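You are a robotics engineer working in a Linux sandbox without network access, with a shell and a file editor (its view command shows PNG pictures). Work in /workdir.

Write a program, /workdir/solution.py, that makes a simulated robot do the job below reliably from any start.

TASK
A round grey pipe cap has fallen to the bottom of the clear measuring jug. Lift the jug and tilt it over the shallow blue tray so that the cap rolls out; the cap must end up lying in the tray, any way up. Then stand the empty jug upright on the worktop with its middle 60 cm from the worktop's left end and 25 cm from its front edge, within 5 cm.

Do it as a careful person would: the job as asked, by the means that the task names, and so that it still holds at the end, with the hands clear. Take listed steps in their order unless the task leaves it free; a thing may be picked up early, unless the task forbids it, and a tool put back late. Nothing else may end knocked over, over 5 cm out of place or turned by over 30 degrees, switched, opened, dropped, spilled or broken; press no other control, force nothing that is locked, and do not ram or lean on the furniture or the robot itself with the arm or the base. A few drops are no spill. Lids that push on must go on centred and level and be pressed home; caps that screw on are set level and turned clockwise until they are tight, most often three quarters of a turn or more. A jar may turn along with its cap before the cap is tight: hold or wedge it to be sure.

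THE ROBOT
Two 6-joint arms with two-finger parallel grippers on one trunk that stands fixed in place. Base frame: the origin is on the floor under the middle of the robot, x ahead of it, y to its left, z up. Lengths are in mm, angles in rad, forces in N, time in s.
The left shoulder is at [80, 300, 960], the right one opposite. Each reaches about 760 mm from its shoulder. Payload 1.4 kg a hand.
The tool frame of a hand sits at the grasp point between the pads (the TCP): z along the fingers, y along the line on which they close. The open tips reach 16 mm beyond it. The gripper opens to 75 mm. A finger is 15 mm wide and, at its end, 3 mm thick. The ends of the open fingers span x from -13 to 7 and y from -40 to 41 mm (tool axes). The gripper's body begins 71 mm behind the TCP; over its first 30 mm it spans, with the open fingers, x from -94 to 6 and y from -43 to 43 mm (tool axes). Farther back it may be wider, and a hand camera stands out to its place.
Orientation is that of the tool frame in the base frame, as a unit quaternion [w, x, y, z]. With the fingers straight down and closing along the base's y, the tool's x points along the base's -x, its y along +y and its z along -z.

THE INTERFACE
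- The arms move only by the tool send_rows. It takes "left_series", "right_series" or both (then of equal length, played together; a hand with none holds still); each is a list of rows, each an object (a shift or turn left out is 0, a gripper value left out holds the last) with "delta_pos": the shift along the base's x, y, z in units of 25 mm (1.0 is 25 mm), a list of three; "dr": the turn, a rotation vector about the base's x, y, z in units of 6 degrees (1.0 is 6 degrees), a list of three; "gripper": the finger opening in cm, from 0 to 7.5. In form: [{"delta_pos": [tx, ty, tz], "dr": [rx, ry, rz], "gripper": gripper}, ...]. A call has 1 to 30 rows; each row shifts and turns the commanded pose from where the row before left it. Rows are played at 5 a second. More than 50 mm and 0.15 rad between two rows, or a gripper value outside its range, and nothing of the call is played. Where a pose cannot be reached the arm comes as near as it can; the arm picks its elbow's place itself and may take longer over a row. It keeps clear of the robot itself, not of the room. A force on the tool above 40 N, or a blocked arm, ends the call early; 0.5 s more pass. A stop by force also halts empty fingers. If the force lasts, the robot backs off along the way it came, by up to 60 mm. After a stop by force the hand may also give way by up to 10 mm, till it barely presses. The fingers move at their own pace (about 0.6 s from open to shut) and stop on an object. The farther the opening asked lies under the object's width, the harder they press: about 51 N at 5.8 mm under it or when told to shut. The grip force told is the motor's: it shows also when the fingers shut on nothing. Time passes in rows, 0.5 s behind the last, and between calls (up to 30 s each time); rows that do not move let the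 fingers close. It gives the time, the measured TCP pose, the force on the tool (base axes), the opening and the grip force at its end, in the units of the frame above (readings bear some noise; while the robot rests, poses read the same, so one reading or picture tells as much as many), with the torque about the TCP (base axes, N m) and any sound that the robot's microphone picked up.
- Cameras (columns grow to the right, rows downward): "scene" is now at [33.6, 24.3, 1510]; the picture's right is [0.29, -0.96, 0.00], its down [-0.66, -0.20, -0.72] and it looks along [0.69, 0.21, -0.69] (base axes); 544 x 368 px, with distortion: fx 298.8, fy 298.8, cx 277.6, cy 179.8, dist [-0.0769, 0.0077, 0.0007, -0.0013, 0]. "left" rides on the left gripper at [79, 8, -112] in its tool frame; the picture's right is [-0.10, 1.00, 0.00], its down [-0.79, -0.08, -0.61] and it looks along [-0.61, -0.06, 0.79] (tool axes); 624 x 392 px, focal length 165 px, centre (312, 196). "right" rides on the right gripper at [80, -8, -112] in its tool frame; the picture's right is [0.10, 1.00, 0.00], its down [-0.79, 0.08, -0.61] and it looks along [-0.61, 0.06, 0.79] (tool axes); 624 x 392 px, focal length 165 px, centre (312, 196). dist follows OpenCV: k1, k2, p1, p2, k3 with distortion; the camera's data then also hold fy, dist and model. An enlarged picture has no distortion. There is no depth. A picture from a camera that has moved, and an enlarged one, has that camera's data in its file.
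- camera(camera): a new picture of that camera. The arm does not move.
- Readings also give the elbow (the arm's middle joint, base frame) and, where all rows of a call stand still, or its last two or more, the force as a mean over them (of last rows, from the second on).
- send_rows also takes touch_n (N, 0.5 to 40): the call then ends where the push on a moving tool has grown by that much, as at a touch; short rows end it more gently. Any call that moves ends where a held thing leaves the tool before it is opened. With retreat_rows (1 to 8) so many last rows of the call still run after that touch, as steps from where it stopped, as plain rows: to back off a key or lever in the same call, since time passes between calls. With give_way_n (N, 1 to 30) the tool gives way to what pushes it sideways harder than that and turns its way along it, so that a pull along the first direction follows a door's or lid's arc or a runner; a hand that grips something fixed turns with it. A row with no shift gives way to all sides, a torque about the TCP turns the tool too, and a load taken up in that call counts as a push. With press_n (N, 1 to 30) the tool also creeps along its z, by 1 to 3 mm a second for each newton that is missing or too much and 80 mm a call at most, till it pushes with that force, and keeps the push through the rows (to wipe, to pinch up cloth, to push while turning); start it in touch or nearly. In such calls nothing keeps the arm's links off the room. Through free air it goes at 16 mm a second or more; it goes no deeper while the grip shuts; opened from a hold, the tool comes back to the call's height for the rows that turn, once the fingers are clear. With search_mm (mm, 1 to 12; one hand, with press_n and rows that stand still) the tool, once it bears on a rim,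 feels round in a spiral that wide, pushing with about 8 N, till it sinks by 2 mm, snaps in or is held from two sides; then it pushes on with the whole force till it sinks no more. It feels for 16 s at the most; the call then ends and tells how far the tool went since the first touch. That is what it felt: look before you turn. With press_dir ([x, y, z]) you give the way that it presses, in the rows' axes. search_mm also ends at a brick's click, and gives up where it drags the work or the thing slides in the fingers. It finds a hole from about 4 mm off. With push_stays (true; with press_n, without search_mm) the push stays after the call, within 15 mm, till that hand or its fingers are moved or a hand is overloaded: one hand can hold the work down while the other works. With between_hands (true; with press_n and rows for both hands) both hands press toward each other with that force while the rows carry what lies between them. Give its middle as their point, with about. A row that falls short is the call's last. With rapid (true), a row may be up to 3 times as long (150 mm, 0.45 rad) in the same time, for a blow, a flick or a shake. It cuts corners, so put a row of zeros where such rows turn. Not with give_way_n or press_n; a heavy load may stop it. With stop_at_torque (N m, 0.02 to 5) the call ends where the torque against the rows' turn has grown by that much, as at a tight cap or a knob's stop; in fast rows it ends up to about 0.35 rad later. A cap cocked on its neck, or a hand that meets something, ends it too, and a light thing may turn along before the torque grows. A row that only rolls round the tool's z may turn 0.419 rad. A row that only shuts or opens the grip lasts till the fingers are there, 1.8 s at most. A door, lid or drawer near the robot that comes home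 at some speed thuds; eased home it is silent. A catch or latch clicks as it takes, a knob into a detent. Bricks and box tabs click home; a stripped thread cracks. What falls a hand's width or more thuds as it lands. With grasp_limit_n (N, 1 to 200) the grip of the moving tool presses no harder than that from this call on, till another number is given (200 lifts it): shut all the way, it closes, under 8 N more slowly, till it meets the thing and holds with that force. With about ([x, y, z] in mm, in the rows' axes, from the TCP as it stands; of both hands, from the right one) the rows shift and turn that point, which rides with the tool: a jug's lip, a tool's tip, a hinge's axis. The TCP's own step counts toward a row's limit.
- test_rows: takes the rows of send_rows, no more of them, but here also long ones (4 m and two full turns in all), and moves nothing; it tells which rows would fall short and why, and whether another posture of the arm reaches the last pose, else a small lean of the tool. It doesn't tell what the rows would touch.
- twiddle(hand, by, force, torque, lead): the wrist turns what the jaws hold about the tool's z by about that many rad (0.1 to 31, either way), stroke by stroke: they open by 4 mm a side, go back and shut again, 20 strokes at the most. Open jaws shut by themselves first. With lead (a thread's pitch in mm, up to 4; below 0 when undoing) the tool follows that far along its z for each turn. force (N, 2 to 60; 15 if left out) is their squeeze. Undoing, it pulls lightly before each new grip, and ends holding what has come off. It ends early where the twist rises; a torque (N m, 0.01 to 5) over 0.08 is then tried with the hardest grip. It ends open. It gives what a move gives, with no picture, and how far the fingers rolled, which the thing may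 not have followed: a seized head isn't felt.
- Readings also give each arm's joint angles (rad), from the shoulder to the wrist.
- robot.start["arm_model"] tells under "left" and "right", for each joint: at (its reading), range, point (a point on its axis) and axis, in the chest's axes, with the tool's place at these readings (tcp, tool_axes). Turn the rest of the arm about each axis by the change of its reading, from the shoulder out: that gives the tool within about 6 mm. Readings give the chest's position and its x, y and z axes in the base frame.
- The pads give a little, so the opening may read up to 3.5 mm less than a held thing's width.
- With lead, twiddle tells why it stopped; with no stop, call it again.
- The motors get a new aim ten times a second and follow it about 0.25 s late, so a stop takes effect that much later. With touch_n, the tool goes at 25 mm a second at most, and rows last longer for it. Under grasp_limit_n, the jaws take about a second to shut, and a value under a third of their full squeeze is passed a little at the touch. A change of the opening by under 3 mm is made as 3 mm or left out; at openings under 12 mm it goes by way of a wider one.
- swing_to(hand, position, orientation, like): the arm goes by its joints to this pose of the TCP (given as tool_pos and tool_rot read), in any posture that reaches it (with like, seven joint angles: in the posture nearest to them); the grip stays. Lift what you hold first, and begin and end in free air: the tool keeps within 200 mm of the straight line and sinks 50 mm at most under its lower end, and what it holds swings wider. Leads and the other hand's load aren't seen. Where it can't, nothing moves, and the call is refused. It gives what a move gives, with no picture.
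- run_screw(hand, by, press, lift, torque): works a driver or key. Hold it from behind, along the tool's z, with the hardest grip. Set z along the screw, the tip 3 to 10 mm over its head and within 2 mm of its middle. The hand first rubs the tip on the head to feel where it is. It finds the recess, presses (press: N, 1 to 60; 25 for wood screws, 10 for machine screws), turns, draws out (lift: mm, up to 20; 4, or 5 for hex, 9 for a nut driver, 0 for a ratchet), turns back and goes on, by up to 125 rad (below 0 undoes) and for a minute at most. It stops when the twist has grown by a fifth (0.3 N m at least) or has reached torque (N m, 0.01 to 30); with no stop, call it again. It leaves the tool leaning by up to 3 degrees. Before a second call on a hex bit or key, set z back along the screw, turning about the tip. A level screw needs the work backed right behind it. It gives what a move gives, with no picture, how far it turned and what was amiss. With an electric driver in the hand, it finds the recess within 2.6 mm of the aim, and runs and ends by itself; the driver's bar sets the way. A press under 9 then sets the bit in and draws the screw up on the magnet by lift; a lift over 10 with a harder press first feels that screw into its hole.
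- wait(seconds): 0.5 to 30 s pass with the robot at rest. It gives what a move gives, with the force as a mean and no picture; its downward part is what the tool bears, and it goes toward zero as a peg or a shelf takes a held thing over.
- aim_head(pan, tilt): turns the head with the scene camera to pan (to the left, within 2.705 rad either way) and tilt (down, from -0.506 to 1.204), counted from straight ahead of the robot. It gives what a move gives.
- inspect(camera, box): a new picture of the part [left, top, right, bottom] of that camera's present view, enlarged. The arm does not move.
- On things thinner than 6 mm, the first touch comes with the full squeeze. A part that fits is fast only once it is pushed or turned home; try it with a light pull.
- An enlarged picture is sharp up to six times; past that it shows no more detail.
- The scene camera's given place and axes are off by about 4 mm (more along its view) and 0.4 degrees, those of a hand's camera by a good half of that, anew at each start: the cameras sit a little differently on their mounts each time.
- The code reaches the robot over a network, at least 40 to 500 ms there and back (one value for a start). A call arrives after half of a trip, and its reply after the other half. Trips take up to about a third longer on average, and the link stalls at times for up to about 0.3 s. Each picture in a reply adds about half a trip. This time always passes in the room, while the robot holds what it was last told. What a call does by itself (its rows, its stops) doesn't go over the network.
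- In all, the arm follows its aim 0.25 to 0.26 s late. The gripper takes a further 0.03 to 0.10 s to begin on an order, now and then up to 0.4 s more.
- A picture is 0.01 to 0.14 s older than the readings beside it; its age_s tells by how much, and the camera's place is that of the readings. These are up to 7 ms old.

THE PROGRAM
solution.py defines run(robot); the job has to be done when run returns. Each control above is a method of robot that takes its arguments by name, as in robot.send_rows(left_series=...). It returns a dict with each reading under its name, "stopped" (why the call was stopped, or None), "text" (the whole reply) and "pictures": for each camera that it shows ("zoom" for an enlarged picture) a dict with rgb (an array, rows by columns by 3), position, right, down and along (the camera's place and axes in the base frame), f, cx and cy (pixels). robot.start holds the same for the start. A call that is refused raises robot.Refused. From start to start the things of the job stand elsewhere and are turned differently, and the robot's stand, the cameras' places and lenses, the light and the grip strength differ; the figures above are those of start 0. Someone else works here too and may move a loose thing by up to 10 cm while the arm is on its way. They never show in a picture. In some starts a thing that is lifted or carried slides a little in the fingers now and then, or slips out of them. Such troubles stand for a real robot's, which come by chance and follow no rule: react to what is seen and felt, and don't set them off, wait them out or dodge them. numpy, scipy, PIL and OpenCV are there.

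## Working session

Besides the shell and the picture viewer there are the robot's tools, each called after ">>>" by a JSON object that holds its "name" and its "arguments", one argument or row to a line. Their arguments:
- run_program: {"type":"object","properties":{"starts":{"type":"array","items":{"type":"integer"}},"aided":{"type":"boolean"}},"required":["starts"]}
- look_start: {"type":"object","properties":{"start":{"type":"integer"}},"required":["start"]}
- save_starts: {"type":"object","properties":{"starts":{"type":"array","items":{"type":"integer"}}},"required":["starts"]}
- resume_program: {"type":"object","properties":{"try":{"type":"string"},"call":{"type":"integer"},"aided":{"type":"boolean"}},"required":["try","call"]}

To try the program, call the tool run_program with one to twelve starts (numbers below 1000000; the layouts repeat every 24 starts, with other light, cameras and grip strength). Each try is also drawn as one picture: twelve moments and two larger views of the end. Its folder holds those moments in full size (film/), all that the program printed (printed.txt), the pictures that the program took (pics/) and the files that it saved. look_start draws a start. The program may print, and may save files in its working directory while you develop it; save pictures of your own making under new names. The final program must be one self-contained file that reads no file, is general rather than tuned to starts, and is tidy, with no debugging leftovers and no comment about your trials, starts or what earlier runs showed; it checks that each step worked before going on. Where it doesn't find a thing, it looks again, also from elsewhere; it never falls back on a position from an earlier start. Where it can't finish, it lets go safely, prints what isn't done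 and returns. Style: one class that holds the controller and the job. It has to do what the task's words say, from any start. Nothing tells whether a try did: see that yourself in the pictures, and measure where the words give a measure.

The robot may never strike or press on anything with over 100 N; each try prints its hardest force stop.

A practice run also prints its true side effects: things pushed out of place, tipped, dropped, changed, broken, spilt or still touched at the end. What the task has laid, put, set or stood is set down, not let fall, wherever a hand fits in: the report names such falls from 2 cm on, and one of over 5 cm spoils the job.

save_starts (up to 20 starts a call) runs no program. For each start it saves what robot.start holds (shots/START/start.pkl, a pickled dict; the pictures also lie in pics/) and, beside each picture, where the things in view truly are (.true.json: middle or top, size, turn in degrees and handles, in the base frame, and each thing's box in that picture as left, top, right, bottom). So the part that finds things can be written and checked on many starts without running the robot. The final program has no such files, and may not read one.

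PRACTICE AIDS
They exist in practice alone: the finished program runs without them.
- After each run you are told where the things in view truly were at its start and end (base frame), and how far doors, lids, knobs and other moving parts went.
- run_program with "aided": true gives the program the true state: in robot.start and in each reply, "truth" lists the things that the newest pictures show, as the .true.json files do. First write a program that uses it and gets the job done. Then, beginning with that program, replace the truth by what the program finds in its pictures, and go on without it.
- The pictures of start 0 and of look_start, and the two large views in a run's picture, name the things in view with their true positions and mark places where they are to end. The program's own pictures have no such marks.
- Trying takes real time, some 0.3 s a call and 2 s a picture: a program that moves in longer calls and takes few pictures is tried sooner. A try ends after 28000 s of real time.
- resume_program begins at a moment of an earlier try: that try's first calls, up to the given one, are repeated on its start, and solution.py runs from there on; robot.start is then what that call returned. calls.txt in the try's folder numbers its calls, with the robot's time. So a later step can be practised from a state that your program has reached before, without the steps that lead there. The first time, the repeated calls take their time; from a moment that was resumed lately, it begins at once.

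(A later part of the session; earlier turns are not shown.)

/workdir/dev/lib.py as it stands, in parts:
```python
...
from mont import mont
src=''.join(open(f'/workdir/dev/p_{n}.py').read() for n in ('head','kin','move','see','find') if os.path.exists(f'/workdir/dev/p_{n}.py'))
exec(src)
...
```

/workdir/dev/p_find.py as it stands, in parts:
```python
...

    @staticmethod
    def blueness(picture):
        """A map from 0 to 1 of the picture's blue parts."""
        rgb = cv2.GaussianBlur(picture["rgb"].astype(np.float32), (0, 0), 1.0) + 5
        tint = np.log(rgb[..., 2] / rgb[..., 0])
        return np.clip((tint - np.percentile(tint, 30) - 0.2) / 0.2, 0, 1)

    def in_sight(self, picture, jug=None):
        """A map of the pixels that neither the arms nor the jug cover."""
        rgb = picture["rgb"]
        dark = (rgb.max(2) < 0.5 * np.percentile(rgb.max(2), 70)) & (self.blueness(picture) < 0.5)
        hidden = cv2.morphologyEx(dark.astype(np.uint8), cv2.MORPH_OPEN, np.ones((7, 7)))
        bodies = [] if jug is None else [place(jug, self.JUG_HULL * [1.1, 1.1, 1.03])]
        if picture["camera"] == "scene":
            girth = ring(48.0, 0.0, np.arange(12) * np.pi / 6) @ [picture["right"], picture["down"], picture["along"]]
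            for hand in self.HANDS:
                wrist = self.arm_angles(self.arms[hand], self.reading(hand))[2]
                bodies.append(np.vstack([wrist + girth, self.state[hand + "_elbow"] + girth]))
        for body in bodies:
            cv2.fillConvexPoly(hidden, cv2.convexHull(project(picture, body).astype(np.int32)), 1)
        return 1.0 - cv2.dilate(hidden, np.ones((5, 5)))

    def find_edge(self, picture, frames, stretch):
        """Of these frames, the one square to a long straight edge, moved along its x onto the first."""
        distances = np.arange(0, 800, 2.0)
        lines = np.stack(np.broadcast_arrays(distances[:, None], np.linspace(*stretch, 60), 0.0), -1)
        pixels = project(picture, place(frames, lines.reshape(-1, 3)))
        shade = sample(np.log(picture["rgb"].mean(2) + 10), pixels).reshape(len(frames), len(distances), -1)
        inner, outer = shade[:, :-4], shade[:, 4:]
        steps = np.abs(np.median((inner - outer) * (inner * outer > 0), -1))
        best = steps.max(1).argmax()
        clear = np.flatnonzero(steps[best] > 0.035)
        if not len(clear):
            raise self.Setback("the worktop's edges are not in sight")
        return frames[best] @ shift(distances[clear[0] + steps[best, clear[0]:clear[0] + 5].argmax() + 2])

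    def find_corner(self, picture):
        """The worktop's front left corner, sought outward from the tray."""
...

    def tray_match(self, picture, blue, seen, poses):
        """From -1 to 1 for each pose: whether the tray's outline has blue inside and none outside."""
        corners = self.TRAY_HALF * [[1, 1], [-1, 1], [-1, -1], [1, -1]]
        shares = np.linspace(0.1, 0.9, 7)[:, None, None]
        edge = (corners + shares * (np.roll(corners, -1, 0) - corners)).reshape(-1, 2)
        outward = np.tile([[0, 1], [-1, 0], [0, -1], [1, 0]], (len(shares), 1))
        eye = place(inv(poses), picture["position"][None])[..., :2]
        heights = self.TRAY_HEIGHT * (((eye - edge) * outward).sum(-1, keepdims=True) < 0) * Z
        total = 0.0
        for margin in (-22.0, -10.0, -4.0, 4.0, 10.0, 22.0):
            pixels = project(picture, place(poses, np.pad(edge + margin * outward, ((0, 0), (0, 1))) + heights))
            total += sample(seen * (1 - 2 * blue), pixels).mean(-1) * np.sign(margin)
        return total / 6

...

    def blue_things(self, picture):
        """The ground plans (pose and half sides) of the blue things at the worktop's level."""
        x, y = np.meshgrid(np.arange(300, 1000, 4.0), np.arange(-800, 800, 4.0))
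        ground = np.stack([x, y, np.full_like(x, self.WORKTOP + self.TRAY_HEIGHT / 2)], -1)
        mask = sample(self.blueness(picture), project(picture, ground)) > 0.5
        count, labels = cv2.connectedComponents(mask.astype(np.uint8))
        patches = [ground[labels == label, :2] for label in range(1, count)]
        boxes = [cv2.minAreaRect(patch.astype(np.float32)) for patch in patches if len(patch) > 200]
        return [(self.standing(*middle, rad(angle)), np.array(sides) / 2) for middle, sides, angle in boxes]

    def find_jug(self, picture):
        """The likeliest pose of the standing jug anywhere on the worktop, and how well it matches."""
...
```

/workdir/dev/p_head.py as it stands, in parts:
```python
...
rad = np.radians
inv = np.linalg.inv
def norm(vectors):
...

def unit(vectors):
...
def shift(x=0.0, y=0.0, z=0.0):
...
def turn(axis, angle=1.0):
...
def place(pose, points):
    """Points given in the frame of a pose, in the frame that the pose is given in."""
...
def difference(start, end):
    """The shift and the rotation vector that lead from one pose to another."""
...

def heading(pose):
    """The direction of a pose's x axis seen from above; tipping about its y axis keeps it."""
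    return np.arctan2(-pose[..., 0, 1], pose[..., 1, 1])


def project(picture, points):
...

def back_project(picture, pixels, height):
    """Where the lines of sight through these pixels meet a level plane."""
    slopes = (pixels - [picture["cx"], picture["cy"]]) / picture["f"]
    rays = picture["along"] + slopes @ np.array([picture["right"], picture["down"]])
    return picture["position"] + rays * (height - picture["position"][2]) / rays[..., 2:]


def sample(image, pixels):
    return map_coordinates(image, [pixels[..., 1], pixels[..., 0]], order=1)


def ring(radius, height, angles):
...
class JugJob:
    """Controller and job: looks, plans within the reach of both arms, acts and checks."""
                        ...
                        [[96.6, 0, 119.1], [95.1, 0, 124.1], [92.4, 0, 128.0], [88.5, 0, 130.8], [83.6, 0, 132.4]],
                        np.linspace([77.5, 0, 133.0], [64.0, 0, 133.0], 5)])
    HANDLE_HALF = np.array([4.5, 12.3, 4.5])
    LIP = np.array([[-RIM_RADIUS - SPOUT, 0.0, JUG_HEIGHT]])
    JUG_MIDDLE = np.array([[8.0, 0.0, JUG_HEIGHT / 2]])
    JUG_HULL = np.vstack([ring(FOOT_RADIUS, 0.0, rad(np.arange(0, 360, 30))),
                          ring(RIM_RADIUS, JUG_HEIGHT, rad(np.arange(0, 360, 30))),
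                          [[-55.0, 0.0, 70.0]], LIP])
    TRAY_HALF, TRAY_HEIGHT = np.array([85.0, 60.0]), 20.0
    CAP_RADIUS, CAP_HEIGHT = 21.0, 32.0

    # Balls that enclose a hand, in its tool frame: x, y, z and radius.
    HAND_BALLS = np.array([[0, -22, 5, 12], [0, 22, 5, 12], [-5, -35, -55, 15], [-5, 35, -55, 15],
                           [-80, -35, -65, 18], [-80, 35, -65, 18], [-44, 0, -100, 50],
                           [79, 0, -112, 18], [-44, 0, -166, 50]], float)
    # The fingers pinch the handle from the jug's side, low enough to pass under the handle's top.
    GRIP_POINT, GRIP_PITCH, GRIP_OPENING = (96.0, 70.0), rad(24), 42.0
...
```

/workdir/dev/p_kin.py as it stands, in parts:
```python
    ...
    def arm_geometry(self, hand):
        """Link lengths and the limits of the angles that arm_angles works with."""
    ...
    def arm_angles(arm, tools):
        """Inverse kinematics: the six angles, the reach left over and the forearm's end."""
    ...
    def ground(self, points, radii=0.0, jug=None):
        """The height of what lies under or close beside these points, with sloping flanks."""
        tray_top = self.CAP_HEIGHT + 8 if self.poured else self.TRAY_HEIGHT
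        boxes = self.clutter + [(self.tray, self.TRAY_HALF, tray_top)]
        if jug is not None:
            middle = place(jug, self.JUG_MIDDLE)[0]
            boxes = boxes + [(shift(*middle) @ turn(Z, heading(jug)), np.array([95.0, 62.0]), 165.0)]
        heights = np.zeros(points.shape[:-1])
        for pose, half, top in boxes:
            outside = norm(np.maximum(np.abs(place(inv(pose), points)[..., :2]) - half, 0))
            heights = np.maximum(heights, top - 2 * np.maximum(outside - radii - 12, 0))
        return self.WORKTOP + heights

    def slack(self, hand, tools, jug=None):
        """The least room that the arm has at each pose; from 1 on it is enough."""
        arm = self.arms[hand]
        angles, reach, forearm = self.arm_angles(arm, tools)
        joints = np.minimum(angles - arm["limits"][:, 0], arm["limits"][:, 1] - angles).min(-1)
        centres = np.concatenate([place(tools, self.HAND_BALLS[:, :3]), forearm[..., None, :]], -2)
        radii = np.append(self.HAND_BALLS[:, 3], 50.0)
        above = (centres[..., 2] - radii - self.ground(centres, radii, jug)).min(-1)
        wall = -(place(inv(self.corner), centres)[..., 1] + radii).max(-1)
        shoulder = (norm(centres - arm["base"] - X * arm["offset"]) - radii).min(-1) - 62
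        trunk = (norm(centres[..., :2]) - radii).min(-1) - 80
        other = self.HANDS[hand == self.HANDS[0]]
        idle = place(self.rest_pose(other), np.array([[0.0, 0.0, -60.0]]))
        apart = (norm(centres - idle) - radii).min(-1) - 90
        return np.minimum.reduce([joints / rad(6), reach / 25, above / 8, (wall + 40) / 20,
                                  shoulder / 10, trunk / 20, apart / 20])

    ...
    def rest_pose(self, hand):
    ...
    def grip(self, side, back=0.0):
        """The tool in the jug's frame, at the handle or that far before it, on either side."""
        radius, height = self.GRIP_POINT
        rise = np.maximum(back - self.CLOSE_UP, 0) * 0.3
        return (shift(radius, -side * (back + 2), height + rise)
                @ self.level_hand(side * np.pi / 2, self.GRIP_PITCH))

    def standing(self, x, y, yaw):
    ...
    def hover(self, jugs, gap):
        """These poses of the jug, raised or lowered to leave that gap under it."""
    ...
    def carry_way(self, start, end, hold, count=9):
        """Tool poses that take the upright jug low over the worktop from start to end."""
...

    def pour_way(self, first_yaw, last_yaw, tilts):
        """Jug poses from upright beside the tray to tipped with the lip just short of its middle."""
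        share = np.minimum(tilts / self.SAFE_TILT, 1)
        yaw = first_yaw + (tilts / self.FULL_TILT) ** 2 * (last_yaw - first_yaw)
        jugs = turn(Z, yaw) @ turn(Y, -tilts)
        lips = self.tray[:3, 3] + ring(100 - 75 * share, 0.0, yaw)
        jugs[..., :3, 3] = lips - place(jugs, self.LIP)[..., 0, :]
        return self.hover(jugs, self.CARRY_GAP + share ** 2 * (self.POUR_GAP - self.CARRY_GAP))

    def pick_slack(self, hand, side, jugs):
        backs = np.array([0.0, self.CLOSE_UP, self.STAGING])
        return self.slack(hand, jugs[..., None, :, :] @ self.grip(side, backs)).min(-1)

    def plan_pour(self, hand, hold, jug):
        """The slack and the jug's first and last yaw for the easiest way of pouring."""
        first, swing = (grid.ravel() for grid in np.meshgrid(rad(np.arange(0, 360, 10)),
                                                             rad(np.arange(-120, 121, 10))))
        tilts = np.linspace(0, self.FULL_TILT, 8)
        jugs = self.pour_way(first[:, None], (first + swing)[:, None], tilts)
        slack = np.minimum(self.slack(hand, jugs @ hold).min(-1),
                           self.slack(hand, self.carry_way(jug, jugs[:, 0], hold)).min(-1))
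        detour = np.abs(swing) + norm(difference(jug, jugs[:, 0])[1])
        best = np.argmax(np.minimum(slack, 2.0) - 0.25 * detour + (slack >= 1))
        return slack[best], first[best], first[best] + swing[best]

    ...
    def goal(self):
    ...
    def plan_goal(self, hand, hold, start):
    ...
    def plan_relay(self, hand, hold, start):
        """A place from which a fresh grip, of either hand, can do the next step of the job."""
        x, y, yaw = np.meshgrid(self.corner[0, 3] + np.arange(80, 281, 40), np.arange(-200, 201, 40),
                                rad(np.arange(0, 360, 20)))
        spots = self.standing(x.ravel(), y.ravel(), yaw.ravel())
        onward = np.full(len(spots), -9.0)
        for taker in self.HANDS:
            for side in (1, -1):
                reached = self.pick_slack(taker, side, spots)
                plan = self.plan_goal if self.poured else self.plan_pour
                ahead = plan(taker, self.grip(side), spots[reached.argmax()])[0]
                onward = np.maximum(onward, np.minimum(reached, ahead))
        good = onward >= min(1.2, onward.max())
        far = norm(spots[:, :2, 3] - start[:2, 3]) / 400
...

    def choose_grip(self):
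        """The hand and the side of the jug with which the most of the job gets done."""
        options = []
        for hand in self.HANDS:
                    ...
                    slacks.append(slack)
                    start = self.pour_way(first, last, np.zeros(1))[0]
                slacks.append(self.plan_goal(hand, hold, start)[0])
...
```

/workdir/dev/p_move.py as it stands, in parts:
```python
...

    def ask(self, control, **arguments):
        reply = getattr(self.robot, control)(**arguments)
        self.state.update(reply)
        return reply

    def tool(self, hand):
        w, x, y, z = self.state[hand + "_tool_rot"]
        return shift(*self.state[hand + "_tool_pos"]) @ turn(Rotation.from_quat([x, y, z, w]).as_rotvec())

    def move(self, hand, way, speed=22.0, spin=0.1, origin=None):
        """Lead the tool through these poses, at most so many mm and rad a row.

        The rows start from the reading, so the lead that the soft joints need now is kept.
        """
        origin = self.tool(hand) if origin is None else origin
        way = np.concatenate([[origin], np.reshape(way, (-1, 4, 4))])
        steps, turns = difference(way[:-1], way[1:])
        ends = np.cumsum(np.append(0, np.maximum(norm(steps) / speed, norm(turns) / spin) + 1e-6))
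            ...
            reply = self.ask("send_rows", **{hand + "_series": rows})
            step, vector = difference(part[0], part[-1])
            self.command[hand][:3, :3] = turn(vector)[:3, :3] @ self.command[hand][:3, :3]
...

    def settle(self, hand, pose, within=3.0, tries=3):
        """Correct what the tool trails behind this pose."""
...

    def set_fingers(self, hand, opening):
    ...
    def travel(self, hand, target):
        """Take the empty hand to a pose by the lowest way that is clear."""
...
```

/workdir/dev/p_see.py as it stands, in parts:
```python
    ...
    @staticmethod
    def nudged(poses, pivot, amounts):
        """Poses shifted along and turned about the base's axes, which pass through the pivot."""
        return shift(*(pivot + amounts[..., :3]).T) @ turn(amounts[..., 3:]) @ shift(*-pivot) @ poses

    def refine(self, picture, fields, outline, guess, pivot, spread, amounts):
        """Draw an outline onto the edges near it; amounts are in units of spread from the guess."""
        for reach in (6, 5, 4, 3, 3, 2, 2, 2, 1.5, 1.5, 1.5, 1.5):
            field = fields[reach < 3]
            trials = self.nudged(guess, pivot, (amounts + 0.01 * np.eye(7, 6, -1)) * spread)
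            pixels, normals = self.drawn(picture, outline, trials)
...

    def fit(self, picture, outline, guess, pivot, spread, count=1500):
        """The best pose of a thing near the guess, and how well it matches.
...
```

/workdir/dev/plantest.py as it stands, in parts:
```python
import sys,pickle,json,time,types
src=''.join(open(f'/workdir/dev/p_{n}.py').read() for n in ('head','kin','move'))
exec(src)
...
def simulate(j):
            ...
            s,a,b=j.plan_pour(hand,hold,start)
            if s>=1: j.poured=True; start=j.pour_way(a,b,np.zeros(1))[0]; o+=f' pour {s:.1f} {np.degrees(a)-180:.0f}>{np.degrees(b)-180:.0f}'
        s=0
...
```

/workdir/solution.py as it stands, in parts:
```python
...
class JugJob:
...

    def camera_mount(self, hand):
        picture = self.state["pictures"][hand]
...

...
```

View /tmp/m.png

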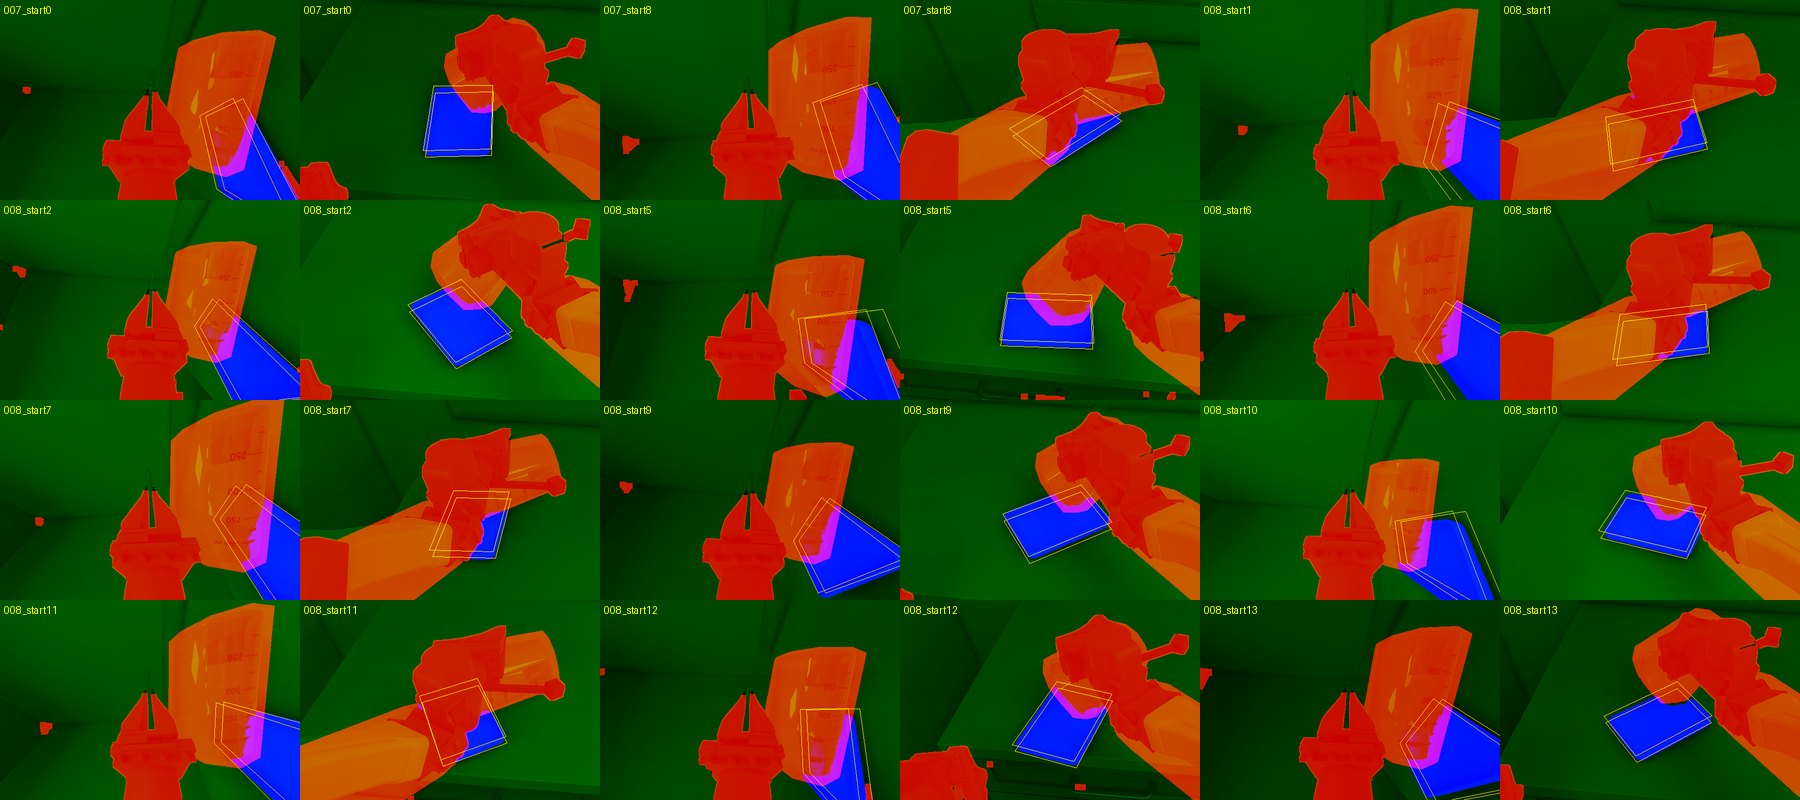

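```bash
cd /workdir/dev && python - <<'E'
def sub(p,a,b,new):
    s=open(p).read(); i=s.index(a); j=s.index(b,i) if b else len(s); open(p,'w').write(s[:i]+new+s[j:])
sub('p_head.py',"    TRAY_HALF, TRAY_HEIGHT",None,'''    TRAY_HALF, TRAY_HEIGHT, TRAY_FLOOR = np.array([85.0, 60.0]), 20.0, 4.0
    CAP_SIZE = 42.0

    # Balls that enclose a hand, in its tool frame: x, y, z and radius.
    HAND_BALLS = np.array([[0, -22, 5, 12], [0, 22, 5, 12], [-5, -35, -55, 15], [-5, 35, -55, 15],
                           [-80, -35, -65, 18], [-80, 35, -65, 18], [-44, 0, -100, 50],
                           [79, 0, -112, 18], [-44, 0, -166, 50]], float)
    # The fingers pinch the handle from the jug's side. They open little, to stay clear of its wall.
    GRIP_POINT, GRIP_PITCH, GRIP_OPENING = (97.0, 70.0), rad(23), 30.0
    STAGING, CLOSE_UP, AT_HANDLE = 170.0, 80.0, 40.0
    CARRY_GAP, LIP_GAP = 24.0, 3.0
    # The cap stays in the jug up to LOW_TILT, at which the lip is lowered into the tray.
    SAFE_TILT, LOW_TILT, FULL_TILT = rad(85), rad(97), rad(116)

    class Setback(Exception):
        """A step did not work; the job goes on from what is seen afterwards."""

    def __init__(self, robot):
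        self.robot = robot
        self.state = dict(robot.start)
        self.arms = {hand: self.arm_geometry(hand) for hand in self.HANDS}
        # How each tool truly lies from its reading: a shift, and a turn about the TCP.
        self.drift = {hand: np.zeros(6) for hand in self.HANDS}
        # Where each tool would be if it bore nothing.
        self.command = {hand: self.tool(hand) for hand in self.HANDS}
        self.corner = None    # the worktop's front left corner, x pointing to the back
        self.tray = None
        self.clutter = []     # other things on the worktop: (pose, half sides, height)
        self.jug = None       # the jug where it last stood
        self.hold = None      # the tool's pose in the jug's frame, while the jug is held
        self.poured = False
        self.cap_in_tray = False

''')
sub('p_head.py',"def heading","def heading",'''def nudged(poses, pivot, amounts):
    """Poses shifted by the first three amounts and turned about the pivot by the last three."""
    ends = np.moveaxis(pivot + amounts[..., :3], -1, 0)
    return shift(*ends) @ turn(amounts[..., 3:]) @ shift(*np.moveaxis(-pivot, -1, 0)) @ poses


''')
sub('p_head.py',"def back_project","def sample","")
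sub('p_see.py',"    @staticmethod\n    def nudged","    def refine","")
s=open('p_see.py').read().replace('self.nudged','nudged'); open('p_see.py','w').write(s)
s=open('p_kin.py').read()
s=s.replace("self.CAP_HEIGHT + 8 if","self.CAP_SIZE if")
s=s.replace("        angles, reach, forearm = self.arm_angles(arm, tools)\n","        angles, reach, forearm = self.arm_angles(arm, nudged(tools, tools[..., :3, 3], -self.drift[hand]))\n")
s=s.replace("-side * (back + 2)","-side * back")
s=s.replace("""        x, y, yaw = np.meshgrid(self.corner[0, 3] + np.arange(80, 281, 40), np.arange(-200, 201, 40),
                                rad(np.arange(0, 360, 20)))
        spots = self.standing(x.ravel(), y.ravel(), yaw.ravel())
""","""        spots = self.spots(self.corner[0, 3] + np.arange(80, 281, 40), np.arange(-200, 201, 40),
                           rad(np.arange(0, 360, 20)))
""")
s=s.replace("start = self.pour_way(first, last, np.zeros(1))[0]","start = self.pour_way(first, last, np.zeros(1))[0]")
open('p_kin.py','w').write(s)
sub('p_kin.py',"    def pour_way","    def pick_slack",'''    def pour_way(self, first_yaw, last_yaw, tilts, low=False):
        """Jug poses from upright beside the tray to tipped, with the lip over or in its near part."""
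        yaw = first_yaw + (tilts / self.FULL_TILT) ** 2 * (last_yaw - first_yaw)
        slant = np.abs(ring(1.0, 0.0, last_yaw - heading(self.tray))[..., :2]) + 1e-6
        short = ((self.TRAY_HALF - 38) / slant).min(-1)
        lips = (self.tray[:3, 3] + ring(short, self.TRAY_FLOOR + self.LIP_GAP, last_yaw)
                + ring(70 * np.maximum(1 - tilts / self.SAFE_TILT, 0), 0.0, yaw))
        jugs = turn(Z, yaw) @ turn(Y, -tilts)
        jugs[..., :3, 3] = lips - place(jugs, self.LIP)[..., 0, :]
        return jugs if low else self.hover(jugs, self.CARRY_GAP)

''')
sub('p_kin.py',"        tilts = np.linspace(0, self.FULL_TILT, 8)","        slack = np.minimum(",'''        yaws = first[:, None], (first + swing)[:, None]
        jugs = np.concatenate([self.pour_way(*yaws, np.linspace(0, self.FULL_TILT, 8)),
                               self.pour_way(*yaws, np.array([self.LOW_TILT, self.FULL_TILT]), low=True)], 1)
''')
sub('p_find.py',"    def in_sight","    def find_edge",'''    def in_sight(self, picture, jug):
        """A map of the head's picture: 1 where neither a forearm nor the jug covers it."""
        bodies = [] if jug is None else [place(jug, self.JUG_HULL * [1.1, 1.1, 1.03])]
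        girth = ring(48.0, 0.0, np.arange(12) * np.pi / 6) @ [picture[axis] for axis in ("right", "down", "along")]
        for hand in self.HANDS:
            wrist = self.arm_angles(self.arms[hand], self.reading(hand))[2]
            bodies.append(np.vstack([wrist + girth, self.state[hand + "_elbow"] + girth]))
        seen = np.ones(picture["rgb"].shape[:2], np.uint8)
        for body in bodies:
            cv2.fillConvexPoly(seen, cv2.convexHull(project(picture, body).astype(np.int32)), 0)
        return seen.astype(float)

''')
sub('p_find.py',"    def tray_match","    def blue_things",'''    def tray_match(self, picture, evidence, poses):
        """From -1 to 1 for each pose: whether the tray's outline has blue inside and none outside."""
        corners = np.pad(self.TRAY_HALF * [[1, 1], [-1, 1], [-1, -1], [1, -1]], ((0, 0), (0, 1)))
        shares = np.linspace(0.1, 0.9, 7)[:, None, None]
        edge = (corners + shares * (np.roll(corners, -1, 0) - corners)).reshape(-1, 3)
        outward = np.tile([Y, -X, -Y, X], (len(shares), 1))
        far_side = ((place(inv(poses), picture["position"][None]) - edge) * outward).sum(-1) < 0
        edge = edge + far_side[..., None] * self.TRAY_HEIGHT * Z
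        return np.mean([np.sign(inset) * sample(evidence, project(picture, place(poses, edge - inset * outward)))
                        for inset in (22, 10, 4, -4, -10, -22)], axis=(0, 2))

    def find_tray(self, picture, guess, reach, swing, jug=None):
        """The tray's best pose within so many mm and degrees of the guess, and how well it matches."""
        blue = self.blueness(picture)
        hands = cv2.morphologyEx((self.darkness(picture) * (blue < 0.5)).astype(np.uint8),
                                 cv2.MORPH_OPEN, np.ones((7, 7)))
        evidence = (2 * blue - 1) * self.in_sight(picture, jug) * (1 - cv2.dilate(hands, np.ones((5, 5))))
        best, offsets, angles = guess, np.arange(-reach, reach + 1, 10), np.arange(-swing, swing + 1, 10)
        for size in (8.0, 4.0, 2.0, 0.0):
            poses = best @ shift(z=-self.WORKTOP) @ self.spots(offsets, offsets, rad(angles))
            scores = self.tray_match(picture, evidence, poses) - norm(difference(guess, poses)[0]) / 2000
            best = poses[scores.argmax()]
            offsets = angles = np.linspace(-size, size, 5)
        return best, scores.max()

    def grey_in_tray(self, picture):
        """The area of the largest patch inside the tray that is not blue."""
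        x, y = np.meshgrid(*(np.arange(6 - half, half - 5, 2.0) for half in self.TRAY_HALF))
        pixels = project(picture, place(self.tray, np.stack([x, y, np.full_like(x, self.TRAY_HEIGHT)], -1)))
        grey = sample((1 - self.blueness(picture)) * self.in_sight(picture, self.jug), pixels) > 0.5
        solid = cv2.morphologyEx(grey.astype(np.uint8), cv2.MORPH_OPEN, np.ones((5, 5)))
        areas = cv2.connectedComponentsWithStats(solid)[2][1:, cv2.CC_STAT_AREA]
        return 4.0 * areas.max(initial=0)

    def cap_shade(self, picture, jug):
        """How much darker than its surroundings the corner of the tipped jug is where the cap rests."""
        patch = np.stack(np.meshgrid(np.linspace(-38, -14, 7), 0, np.linspace(12, 30, 5)), -1).reshape(-1, 3)
        shade = np.log(picture["rgb"].mean(2) + 10)
        corner, above, before = (np.median(sample(shade, project(picture, place(jug, patch + offset))))
                                 for offset in (0 * X, 51 * X, 40 * Z))
        return (above + before) / 2 - corner

''')
sub('p_see.py',"    @staticmethod\n    def edge_field","    @staticmethod\n    def agreement",'''    @staticmethod
    def darkness(picture):
        """A map of the picture's dark grey parts, such as the hands."""
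        brightest = picture["rgb"].max(2)
        return (brightest < 0.5 * np.percentile(brightest, 70)) & (np.ptp(picture["rgb"], axis=2) < 20)

    def edge_field(self, picture, blur):
        """The picture's gradients of log brightness, blanked around the hands."""
        hidden = cv2.dilate(self.darkness(picture).astype(np.uint8), np.ones((int(4 * blur) | 1,) * 2))
        gradients = np.gradient(cv2.GaussianBlur(np.log(picture["rgb"].mean(2) + 10), (0, 0), blur))
        return [gradient * blur * (1 - hidden) for gradient in gradients[::-1]]

''')
sub('p_move.py',"    def ask","    def move",'''    def ask(self, control, **arguments):
        try:
            reply = getattr(self.robot, control)(**arguments)
        except self.robot.Refused as refusal:
            raise self.Setback(f"{control} was refused: {refusal}") from None
        self.state.update(reply)
        return reply

    def reading(self, hand):
        w, x, y, z = self.state[hand + "_tool_rot"]
        return shift(*self.state[hand + "_tool_pos"]) @ turn(Rotation.from_quat([x, y, z, w]).as_rotvec())

    def tool(self, hand):
        reading = self.reading(hand)
        return nudged(reading, reading[:3, 3], self.drift[hand])

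''')
sub('p_move.py',"            step, vector = difference(part[0], part[-1])","    def settle",'''            command, moved = self.command[hand], np.concatenate(difference(part[0], part[-1]))
            self.command[hand] = self.tool(hand) if reply["stopped"] else nudged(command, command[:3, 3], moved)
            if self.hold is not None and self.state[hand + "_gripper_width"] < 3:
                self.hold = None
                raise self.Setback("the jug has left the fingers")
            if reply["stopped"] or "out of reach" in reply["text"]:
                raise self.Setback(f"the {hand} arm did not get through: {reply['stopped'] or 'out of reach'}")

''')
sub('p_move.py',"    def camera_mount",None,"")
E
cat > p_job.py <<'E'
    # ------------------------------------------------------------------ looking

    def snap(self, camera, points=None):
        """A new picture, enlarged around these points if any; a hand's is placed where it truly is."""
        def placed(picture):
            if camera == "scene":
                return picture
            error = self.tool(camera) @ inv(self.reading(camera))
            axes = {axis: error[:3, :3] @ picture[axis] for axis in ("right", "down", "along")}
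            return {**picture, **axes, "position": error[:3, :3] @ picture["position"] + error[:3, 3]}

        picture = placed(self.ask("camera", camera=camera)["pictures"][camera])
        if points is None:
            return picture
        pixels, size = project(picture, points), np.array(picture["rgb"].shape[1::-1])
        box = [*np.clip(pixels.min(0) - 10, 0, size - 40), *np.clip(pixels.max(0) + 10, 40, size)]
        return placed(self.ask("inspect", camera=camera, box=[int(side) for side in box])["pictures"]["zoom"])

    @staticmethod
    def around(pose, radius, height):
        angles = np.arange(8) * np.pi / 4
        return place(pose, np.vstack([ring(radius, 0.0, angles), ring(radius, height, angles)]))

    def survey(self):
        """Find the tray, the worktop's corner, the jug and the cap, with both arms out of the way."""
        picture = self.snap("scene", self.around(self.standing(700, 0, 0), 900, 200))
        things = self.blue_things(picture)
        fits = [self.find_tray(picture, pose, 40, 90) for pose, _ in things]
        self.tray, score = max(fits, key=lambda found: found[1], default=(None, 0))
        if score < 0.6:
            raise self.Setback("the tray is not in sight")
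        self.clutter = [(pose, half, 55.0) for pose, half in things if norm(difference(pose, self.tray)[0]) > 80]
        if self.corner is None:
            self.corner = self.find_corner(picture)
        guess, _ = self.find_jug(self.snap("scene", self.around(self.corner @ shift(240, -500), 430, 150)))
        self.jug, score = self.fit(self.snap("scene", self.around(guess, 115, self.JUG_HEIGHT)), self.jug_outline,
                                   guess, guess[:3, 3], np.array([8, 8, 0, 0, 0, 0.1]))
        if score < 0.28:
            raise self.Setback("no standing jug is in sight")
        picture = self.snap("scene", self.around(self.tray, 150, 30))
        self.tray, _ = self.find_tray(picture, self.tray, 10, 0, self.jug)
        self.cap_in_tray = self.grey_in_tray(picture) > 500
        self.poured |= self.cap_in_tray

    def look(self):
        """Survey the worktop, with the head turned other ways as long as something is missing."""
        for pan, tilt in ((0.05, 0.85), (-0.25, 0.8), (0.35, 0.8), (0.05, 0.65)):
            try:
                self.ask("aim_head", pan=pan, tilt=tilt)
                return self.survey()
            except self.Setback as setback:
                missing = setback
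        raise missing

    def sight_jug(self, hand, leeway):
        """See the standing jug from the hand; that it stands on the worktop shows the tool's drift."""
        picture = self.snap(hand, self.around(self.jug, 120, self.JUG_HEIGHT) if leeway > 12 else None)
        spread = np.array([leeway, leeway, leeway, 0.06, 0.06, 0.06])
        jug, score = self.fit(picture, self.jug_outline, self.jug, self.tool(hand)[:3, 3], spread)
        if score < 0.2:
            raise self.Setback("the jug is not where it was")
        tool = self.tool(hand)
        levelling = np.append(np.zeros(3), np.cross(jug[:3, 2], Z))
        jug = nudged(jug, tool[:3, 3], levelling)
        levelling[2] = self.WORKTOP - jug[2, 3]
        self.drift[hand] = self.drift[hand] + levelling
        self.jug = self.standing(*jug[:2, 3], heading(jug))

    def sight_hold(self, hand):
        """Measure how the jug now lies in the fingers; gives the picture."""
        for leeway in (8, 20):
            picture, tool = self.snap(hand), self.tool(hand)
            spread = np.array([1, 1, 1, 0.008, 0.008, 0.008]) * leeway
            jug, score = self.fit(picture, self.jug_outline, tool @ inv(self.hold), tool[:3, 3], spread, 200 * leeway)
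            if score > 0.2:
                self.hold = inv(jug) @ tool
                return picture
        raise self.Setback("the jug is not seen in the fingers")

    def held_jug(self, hand):
        return self.tool(hand) @ inv(self.hold)

    def tray_stayed(self, hand):
        """Follow the tray in the head's picture; tells whether it is still where it was."""
        picture = self.snap("scene", self.around(self.tray, 220, 30))
        tray, score = self.find_tray(picture, self.tray, 110, 10, self.held_jug(hand))
        if score < 0.1:
            raise self.Setback("the tray is not in sight")
        stayed = norm(difference(self.tray, tray)[0]) < 15
        if not stayed:
            self.tray = tray
        return stayed

    # ------------------------------------------------------------------ the job

    def pick(self, hand, side):
        """Close in on the handle by the hand's camera, pinch it and lift the jug."""
        self.set_fingers(hand, self.GRIP_OPENING)
        self.travel(hand, self.jug @ self.grip(side, self.STAGING))
        self.sight_jug(hand, 20)
        for back, within, speed in ((self.CLOSE_UP, 12, 16), (self.AT_HANDLE, 4, 8), (0.0, 7, 6)):
            for _ in range(4 if back else 2):
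                target = self.jug @ self.grip(side, back)
                self.move(hand, target, speed)
                self.settle(hand, target, within / 2)
                self.sight_jug(hand, 12 if back == self.CLOSE_UP else 8)
                step, vector = difference(self.tool(hand), self.jug @ self.grip(side, back))
                if norm(step) < within and norm(vector) < within / 80:
                    break
            else:
                if norm(step) > 1.6 * within:
                    raise self.Setback("the fingers do not get round the handle")
        if not 5 < self.set_fingers(hand, 0) < 16:
            raise self.Setback("the fingers missed the handle")
        self.command[hand] = self.tool(hand)
        self.hold = inv(self.jug) @ self.tool(hand)
        self.sight_hold(hand)
        lifted = self.hover(self.standing(*self.held_jug(hand)[:2, 3], heading(self.held_jug(hand))), self.CARRY_GAP)
        self.move(hand, shift(z=15) @ lifted @ self.hold, speed=8)
        self.settle(hand, lifted @ self.hold, 4)
        self.sight_hold(hand)

    def carry(self, hand, end):
        """Bring the jug upright to just above this place, leg by leg."""
        start = self.held_jug(hand)
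        step, vector = difference(start @ self.hold, end @ self.hold)
        legs = int(max(norm(step[:2]) / 110, norm(vector) / 0.6)) + 1
        way = self.carry_way(start, end, self.hold, 4 * legs + 1)
        for leg in range(legs):
            self.move(hand, way[4 * leg + 1:4 * leg + 5], speed=16, spin=0.08)
        self.settle(hand, way[-1], 4)

    def tilt(self, hand, yaws, first, last):
        """Tip the jug from one tilt to another, well above the tray."""
        legs = int(abs(last - first) / rad(32)) + 1
        jugs = self.pour_way(*yaws, np.linspace(first, last, 6 * legs + 1))
        for leg in range(legs):
            self.move(hand, jugs[6 * leg + 1:6 * leg + 7] @ self.hold, speed=14, spin=0.07)

    def check_grip(self, hand):
        """The jug is only tipped while the handle lies well between the pads."""
        picture = self.sight_hold(hand)
        if self.hold[1, 3] * np.sign(self.hold[1, 2]) < -13 or not 45 < self.hold[2, 3] < 100:
            raise self.Setback("the jug has slid in the fingers")
        return picture

    def pour(self, hand):
        """Tip the jug over the tray, unless this grip cannot reach there."""
        for _ in range(4):
            self.check_grip(hand)
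            slack, *yaws = self.plan_pour(hand, self.hold, self.held_jug(hand))
            if slack < 0.7:
                return
            self.carry(hand, self.pour_way(*yaws, np.zeros(1))[0])
            if not self.tray_stayed(hand):
                continue
            self.check_grip(hand)
            self.tilt(hand, yaws, 0.0, self.SAFE_TILT)
            shade = self.cap_shade(self.check_grip(hand), self.held_jug(hand))
            if self.tray_stayed(hand):
                self.tilt(hand, yaws, self.empty_out(hand, yaws, shade), 0.0)
                return
            self.tilt(hand, yaws, self.SAFE_TILT, 0.0)

    def empty_out(self, hand, yaws, shade):
        """With the lip on the tray's floor, tip slowly until the cap has left; gives the tilt reached."""
        def low(first, last):
            return self.pour_way(*yaws, np.linspace(first, last, 6), low=True) @ self.hold

        self.settle(hand, self.pour_way(*yaws, np.array([self.SAFE_TILT]))[0] @ self.hold)
        tilt, further = self.LOW_TILT, self.FULL_TILT
        self.move(hand, low(tilt, tilt)[0], speed=5, spin=0.03)
        self.settle(hand, low(tilt, tilt)[0], tries=2)
        while True:
            self.move(hand, low(tilt, further)[1:], speed=3, spin=0.009)
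            self.ask("wait", seconds=1.0)
            tilt, further = further, further + rad(6)
            self.poured = shade - self.cap_shade(self.sight_hold(hand), self.held_jug(hand)) > 0.03
            if self.poured or further > rad(135) or self.slack(hand, low(tilt, further)).min() < 0.3:
                break
        self.move(hand, self.pour_way(*yaws, np.array([tilt])) @ self.hold, speed=6)
        return tilt

    def stand(self, hand, spot):
        """Set the jug down until the worktop bears it, and open the fingers."""
        self.carry(hand, spot)
        self.sight_hold(hand)
        self.settle(hand, self.hover(spot, self.CARRY_GAP) @ self.hold, 4)
        for lower in (2, 8, 14, 20, 26):
            self.move(hand, shift(z=-lower) @ spot @ self.hold, speed=4, spin=0.02, origin=self.command[hand])
            if self.command[hand][2, 3] - self.tool(hand)[2, 3] < 7:
                break
        self.jug, self.hold = spot, None
        self.set_fingers(hand, self.GRIP_OPENING)

    def next_spot(self, hand):
        """The goal if the jug is empty and this grip gets it there, else a place to grip it anew."""
        jug = self.held_jug(hand)
        slack, spot = self.plan_goal(hand, self.hold, jug) if self.poured else (0, None)
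        return spot if slack >= 0.7 else self.plan_relay(hand, self.hold, jug)[1]

    def withdraw(self, hand):
        """Back the empty hand away from the handle and take it to its resting place."""
        if self.state[hand + "_gripper_width"] > 3:
            self.set_fingers(hand, self.GRIP_OPENING)
        tool = self.tool(hand)
        backward = -unit(tool[:3, 2] * [1, 1, 0])
        way = np.array([shift(*(backward * back + Z * rise)) @ tool
                        for back, rise in ((50, 0), (self.CLOSE_UP, 5), (130, 20), (self.STAGING, 30))])
        clear = np.minimum.accumulate(self.slack(hand, way) > 0)
        self.move(hand, way[:max(clear.sum(), 1)], speed=12)
        self.travel(hand, self.rest_pose(hand))

    def attempt(self, step, *arguments):
        try:
            step(*arguments)
        except self.Setback as setback:
            print(f"Setback: {setback}.")

    def handle_jug(self, hand, side):
        self.pick(hand, side)
        if not self.poured:
            self.pour(hand)

    def undone(self):
        """What the last look shows to be left of the job."""
        off = norm(place(self.jug, self.JUG_MIDDLE)[0, :2] - self.goal()[:2])
        return ["the cap is not in the tray"] * (not self.cap_in_tray) + ["the jug is not at its place"] * int(off > 32)

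    def run(self):
        try:
            for hand in self.HANDS:
                rest, tool = self.rest_pose(hand), self.tool(hand)
                self.move(hand, [shift(z=rest[2, 3] - 10 - tool[2, 3]) @ tool, rest], speed=30, spin=0.12)
            self.look()
            for _ in range(8):
                if self.poured and "the jug is not at its place" not in self.undone():
                    break
                hand, side = self.choose_grip()
                self.attempt(self.handle_jug, hand, side)
                for _ in range(3):
                    if self.hold is not None:
                        self.attempt(self.stand, hand, self.next_spot(hand))
                self.attempt(self.withdraw, hand)
                self.look()
            left = self.undone()
        except self.Setback as setback:
            left = [str(setback)]
        print("Not done: " + " and ".join(left) + "." if left else "The cap is in the tray and the jug at its place.")


def run(robot):
    JugJob(robot).run()
E
cat > dbg.py <<'E'


# ---- development wrapper
import pickle, sys, functools
def run(robot):
    np.set_printoptions(precision=1,suppress=True,linewidth=170)
    out=sys.stdout; sys.stdout=open('log.txt','w',buffering=1); data=[]; s=JugJob(robot); stack=[]
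    def T(n): return {t['name']:t for t in s.state.get('truth',[])}.get(n)
    def rel(H):
        side=np.sign(H[1,2]); z=H[:3,2]; y=H[:3,1]
        return np.array([H[0,3],H[1,3]*side,H[2,3],np.degrees(-np.arcsin(z[2])),np.degrees(np.arcsin(z[0])),np.degrees(np.arcsin(y[2]))])
    def note(tag,hand=None,extra=''):
        j=T('measuring jug'); c=T('pipe end cap'); t=T('blue parts tray'); e=''
        if hand and s.hold is not None:
            J=s.held_jug(hand); e=' w %.1f tilt %.0f lip %.0f'%(s.state[hand+'_gripper_width'],np.degrees(np.arccos(min(J[2,2],1))),place(J,s.LIP)[0,2]-906)
            if j: e+=' err %s'%(place(J,np.array([[15,0,72.5]]))[0]-j['centre']).round(0)
        f=lambda t:'%d,%d,%d/%d/%d'%(*t['centre'],t['yaw'],t['tilt']) if t else '-'
        print('%.0f'%s.state['time'],tag,extra,e,('| J %s C %s T %s'%(f(j),f(c),f(t))) if j else '')
    def wrap(name,after):
        f=getattr(s,name)
        def g(*a,**k):
            stack.append(name)
            try: r=f(*a,**k)
            except s.Setback as e:
                if name in('move',): note('!! '+str(e),None,[l for l in s.state['text'].split('\n') if 'row' in l])
                raise
            finally: stack.pop()
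            after(r,*a,**k); return r
        setattr(s,name,g)
    last={}
    wrap('fit',lambda r,*a,**k:last.update(score=r[1]) or data[-1].update(fit=r[0],score=r[1]))
    wrap('snap',lambda r,cam,*a:data.append(dict(tag=stack[-1],stack=list(stack),cam=cam,pic=r,truth=s.state.get('truth'),tools={h:s.tool(h) for h in s.HANDS},hold=s.hold,jug=s.jug,tray=s.tray,time=s.state['time'])))
    wrap('find_tray',lambda r,*a:last.update(tray=r[1]))
    wrap('grey_in_tray',lambda r,*a:last.update(grey=r))
    wrap('cap_shade',lambda r,*a:print('   shade %.3f'%r))
    wrap('survey',lambda r:note('survey',None,'jug %s %.0f (%.2f) tray %s %.0f (%.2f) goal %s grey %.0f'%(s.jug[:2,3],np.degrees(heading(s.jug)),last['score'],s.tray[:2,3],np.degrees(heading(s.tray)),last['tray'],s.goal()[:2],last['grey'])))
    wrap('sight_jug',lambda r,h,l:note('sight',h,'%.2f %s drift %.0f %s'%(last['score'],rel(inv(s.jug)@s.tool(h)),s.drift[h][2],np.degrees(s.drift[h][3:5]))))
    wrap('sight_hold',lambda r,h:note('hold',h,'%.2f %s'%(last['score'],rel(s.hold))))
    wrap('tray_stayed',lambda r,h:note('tray',h,'%s %.2f %s'%(r,last['tray'],s.tray[:2,3])))
    wrap('choose_grip',lambda r:print('GRIP',r))
    wrap('plan_pour',lambda r,*a:stack[-1:]==['pour'] and print('   pour %.1f %.0f %.0f'%(r[0],*np.degrees(r[1:]))))
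    wrap('next_spot',lambda r,h:print('   spot',r[:2,3],'%.0f'%np.degrees(heading(r))))
    wrap('move',lambda r,h,*a,**k:stack and stack[-1] in('empty_out','tilt','carry','stand','withdraw') and note('  '+stack[-1],h,'lead %.0f'%(s.command[h][2,3]-s.tool(h)[2,3])))
    for n in('pour','empty_out','tilt','carry','stand','withdraw','pick','settle','travel'): wrap(n,lambda *a,**k:None)
    try: s.run()
    finally:
        pickle.dump(data,open('data.pkl','wb')); sys.stdout=out
        print(' | '.join(l.strip() for l in open('log.txt') if l.startswith(('Set','Not','The','GRIP'))))
E
cat > /workdir/mk.sh <<'E'
#!/bin/sh
cd /workdir/dev; cat p_head.py p_kin.py p_move.py p_see.py p_find.py p_job.py $1 > ../solution.py; python -m py_compile ../solution.py; wc -l ../solution.py; rm -rf ../__pycache__
E
chmod +x /workdir/mk.sh; /workdir/mk.sh dbg.py; sed -i "s/('head','kin','move','see','find')/('head','kin','move','see','find','job')/" lib.py; sed -i "s/('head','kin','move')/('head','kin','move','see','find','job')/; s/pour_way(a,b/pour_way(a,b/" plantest.py; python plantest.py
```

```text
891 ../solution.py
0 0.4s l+1 pick 1.4 pour 1.0 90>110 goal 1.2 yaw -150 off 0
1 0.6s l+1 pick 2.9 pour 2.5 90>140 relay 2.5 [580.  80.] -100 | r+1 pick 2.9 goal 2.9 yaw -100 off 0
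2 0.3s r+1 pick 2.9 pour 1.7 90>180 goal 2.9 yaw -90 off 0
3 0.4s l+1 pick 2.1 pour 1.7 100>130 goal 1.4 yaw -150 off 0
4 1.0s r+1 pick 2.9 relay 2.9 [540. -80.] -120 | l+1 pick 2.9 pour 2.1 80>130 goal 1.4 yaw -150 off 0
5 0.2s r+1 pick 2.9 pour 2.0 130>190 goal 1.7 yaw -60 off 0
6 0.4s l+1 pick 2.9 pour 2.5 90>150 goal 1.4 yaw -150 off 0
7 0.4s l+1 pick 2.9 pour 2.5 90>150 goal 1.4 yaw -150 off 0
8 0.6s l+1 pick 2.9 pour 2.2 70>150 relay 2.6 [620.  80.] -100 | r+1 pick 2.3 goal 2.0 yaw -100 off 0
9 0.2s r+1 pick 2.9 pour 1.7 80>180 goal 2.9 yaw -100 off 0
10 1.3s r+1 pick 2.9 relay 2.9 [540. -80.] -120 | l+1 pick 2.8 pour 2.2 70>130 relay 2.5 [580. -40.] -120 | r+1 pick 2.9 goal 2.9 yaw -120 off 0
11 0.4s l+1 pick 1.9 pour 1.9 100>130 goal 2.2 yaw -140 off 0
12 1.3s r+1 pick 2.9 relay 2.1 [510. -40.] -100 | l+1 pick 2.3 pour 2.0 90>130 relay 2.1 [510.  40.] -100 | r+1 pick 2.5 goal 2.9 yaw -100 off 0
13 0.2s r+1 pick 1.0 pour 1.9 80>190 goal 2.9 yaw -100 off 0
14 1.3s r+1 pick 2.9 relay 2.0 [560. -80.] -120 | l+1 pick 2.4 pour 2.0 80>130 relay 2.1 [560.   0.] -100 | r+1 pick 2.9 goal 2.1 yaw -110 off 0
15 0.6s l+1 pick 2.9 pour 2.2 80>140 relay 2.3 [580.  40.] -100 | r+1 pick 2.9 goal 2.9 yaw -100 off 0
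16 0.3s r+1 pick 2.9 pour 2.0 100>180 goal 2.9 yaw -80 off 0
17 0.3s r+1 pick 2.9 pour 2.1 100>190 goal 2.9 yaw -80 off 0
18 0.4s r+1 pick 2.9 pour 1.2 90>180 goal 2.9 yaw -90 off 0
19 0.4s l+1 pick 2.1 pour 1.7 100>140 goal 1.4 yaw -150 off 0
20 1.3s r+1 pick 2.9 relay 2.0 [560. -80.] -120 | l+1 pick 2.4 pour 2.0 90>130 relay 1.7 [600.  40.] -100 | r+1 pick 2.9 goal 2.1 yaw -110 off 0
21 1.4s r+1 pick 2.9 relay 2.9 [540.   0.] -100 | l+1 pick 2.9 pour 1.9 90>130 relay 2.9 [540.  80.] -100 | r+1 pick 2.9 goal 2.9 yaw -100 off 0
22 0.6s l+1 pick 2.3 pour 2.0 90>140 relay 2.1 [580.  80.] -100 | r+1 pick 2.9 goal 2.9 yaw -100 off 0
23 1.4s r+1 pick 2.9 relay 2.9 [550.   0.] -100 | l+1 pick 2.8 pour 2.2 90>140 relay 2.8 [590.  80.] -100 | r+1 pick 2.9 goal 2.8 yaw -100 off 0Traceback (most recent call last):
  File "<stdin>", line 170, in <module>
  File "<stdin>", line 2, in sub
ValueError: substring not found
```

```bash
cd /workdir/dev && wc -l p_*.py dbg.py; tail -5 p_move.py; echo >> p_move.py; grep -c "def " p_*.py; grep -h "def " p_*.py | sort | uniq -d; /workdir/mk.sh dbg.py
```

```text
  108 p_find.py
  138 p_head.py
  253 p_job.py
  194 p_kin.py
   66 p_move.py
   84 p_see.py
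   48 dbg.py
  891 total
            way = between(stops[:-1], stops[1:], shares).reshape(-1, 4, 4)
            slack = self.slack(hand, way, self.jug)
            ways.append((min(slack.min(), slack[0], slack[-1], 1.0), -rise, way))
        self.move(hand, max(ways, key=lambda option: option[:2])[2], speed=30.0, spin=0.12)

p_find.py:10
p_head.py:13
p_job.py:24
p_kin.py:19
p_move.py:7
p_see.py:8
892 ../solution.py
```

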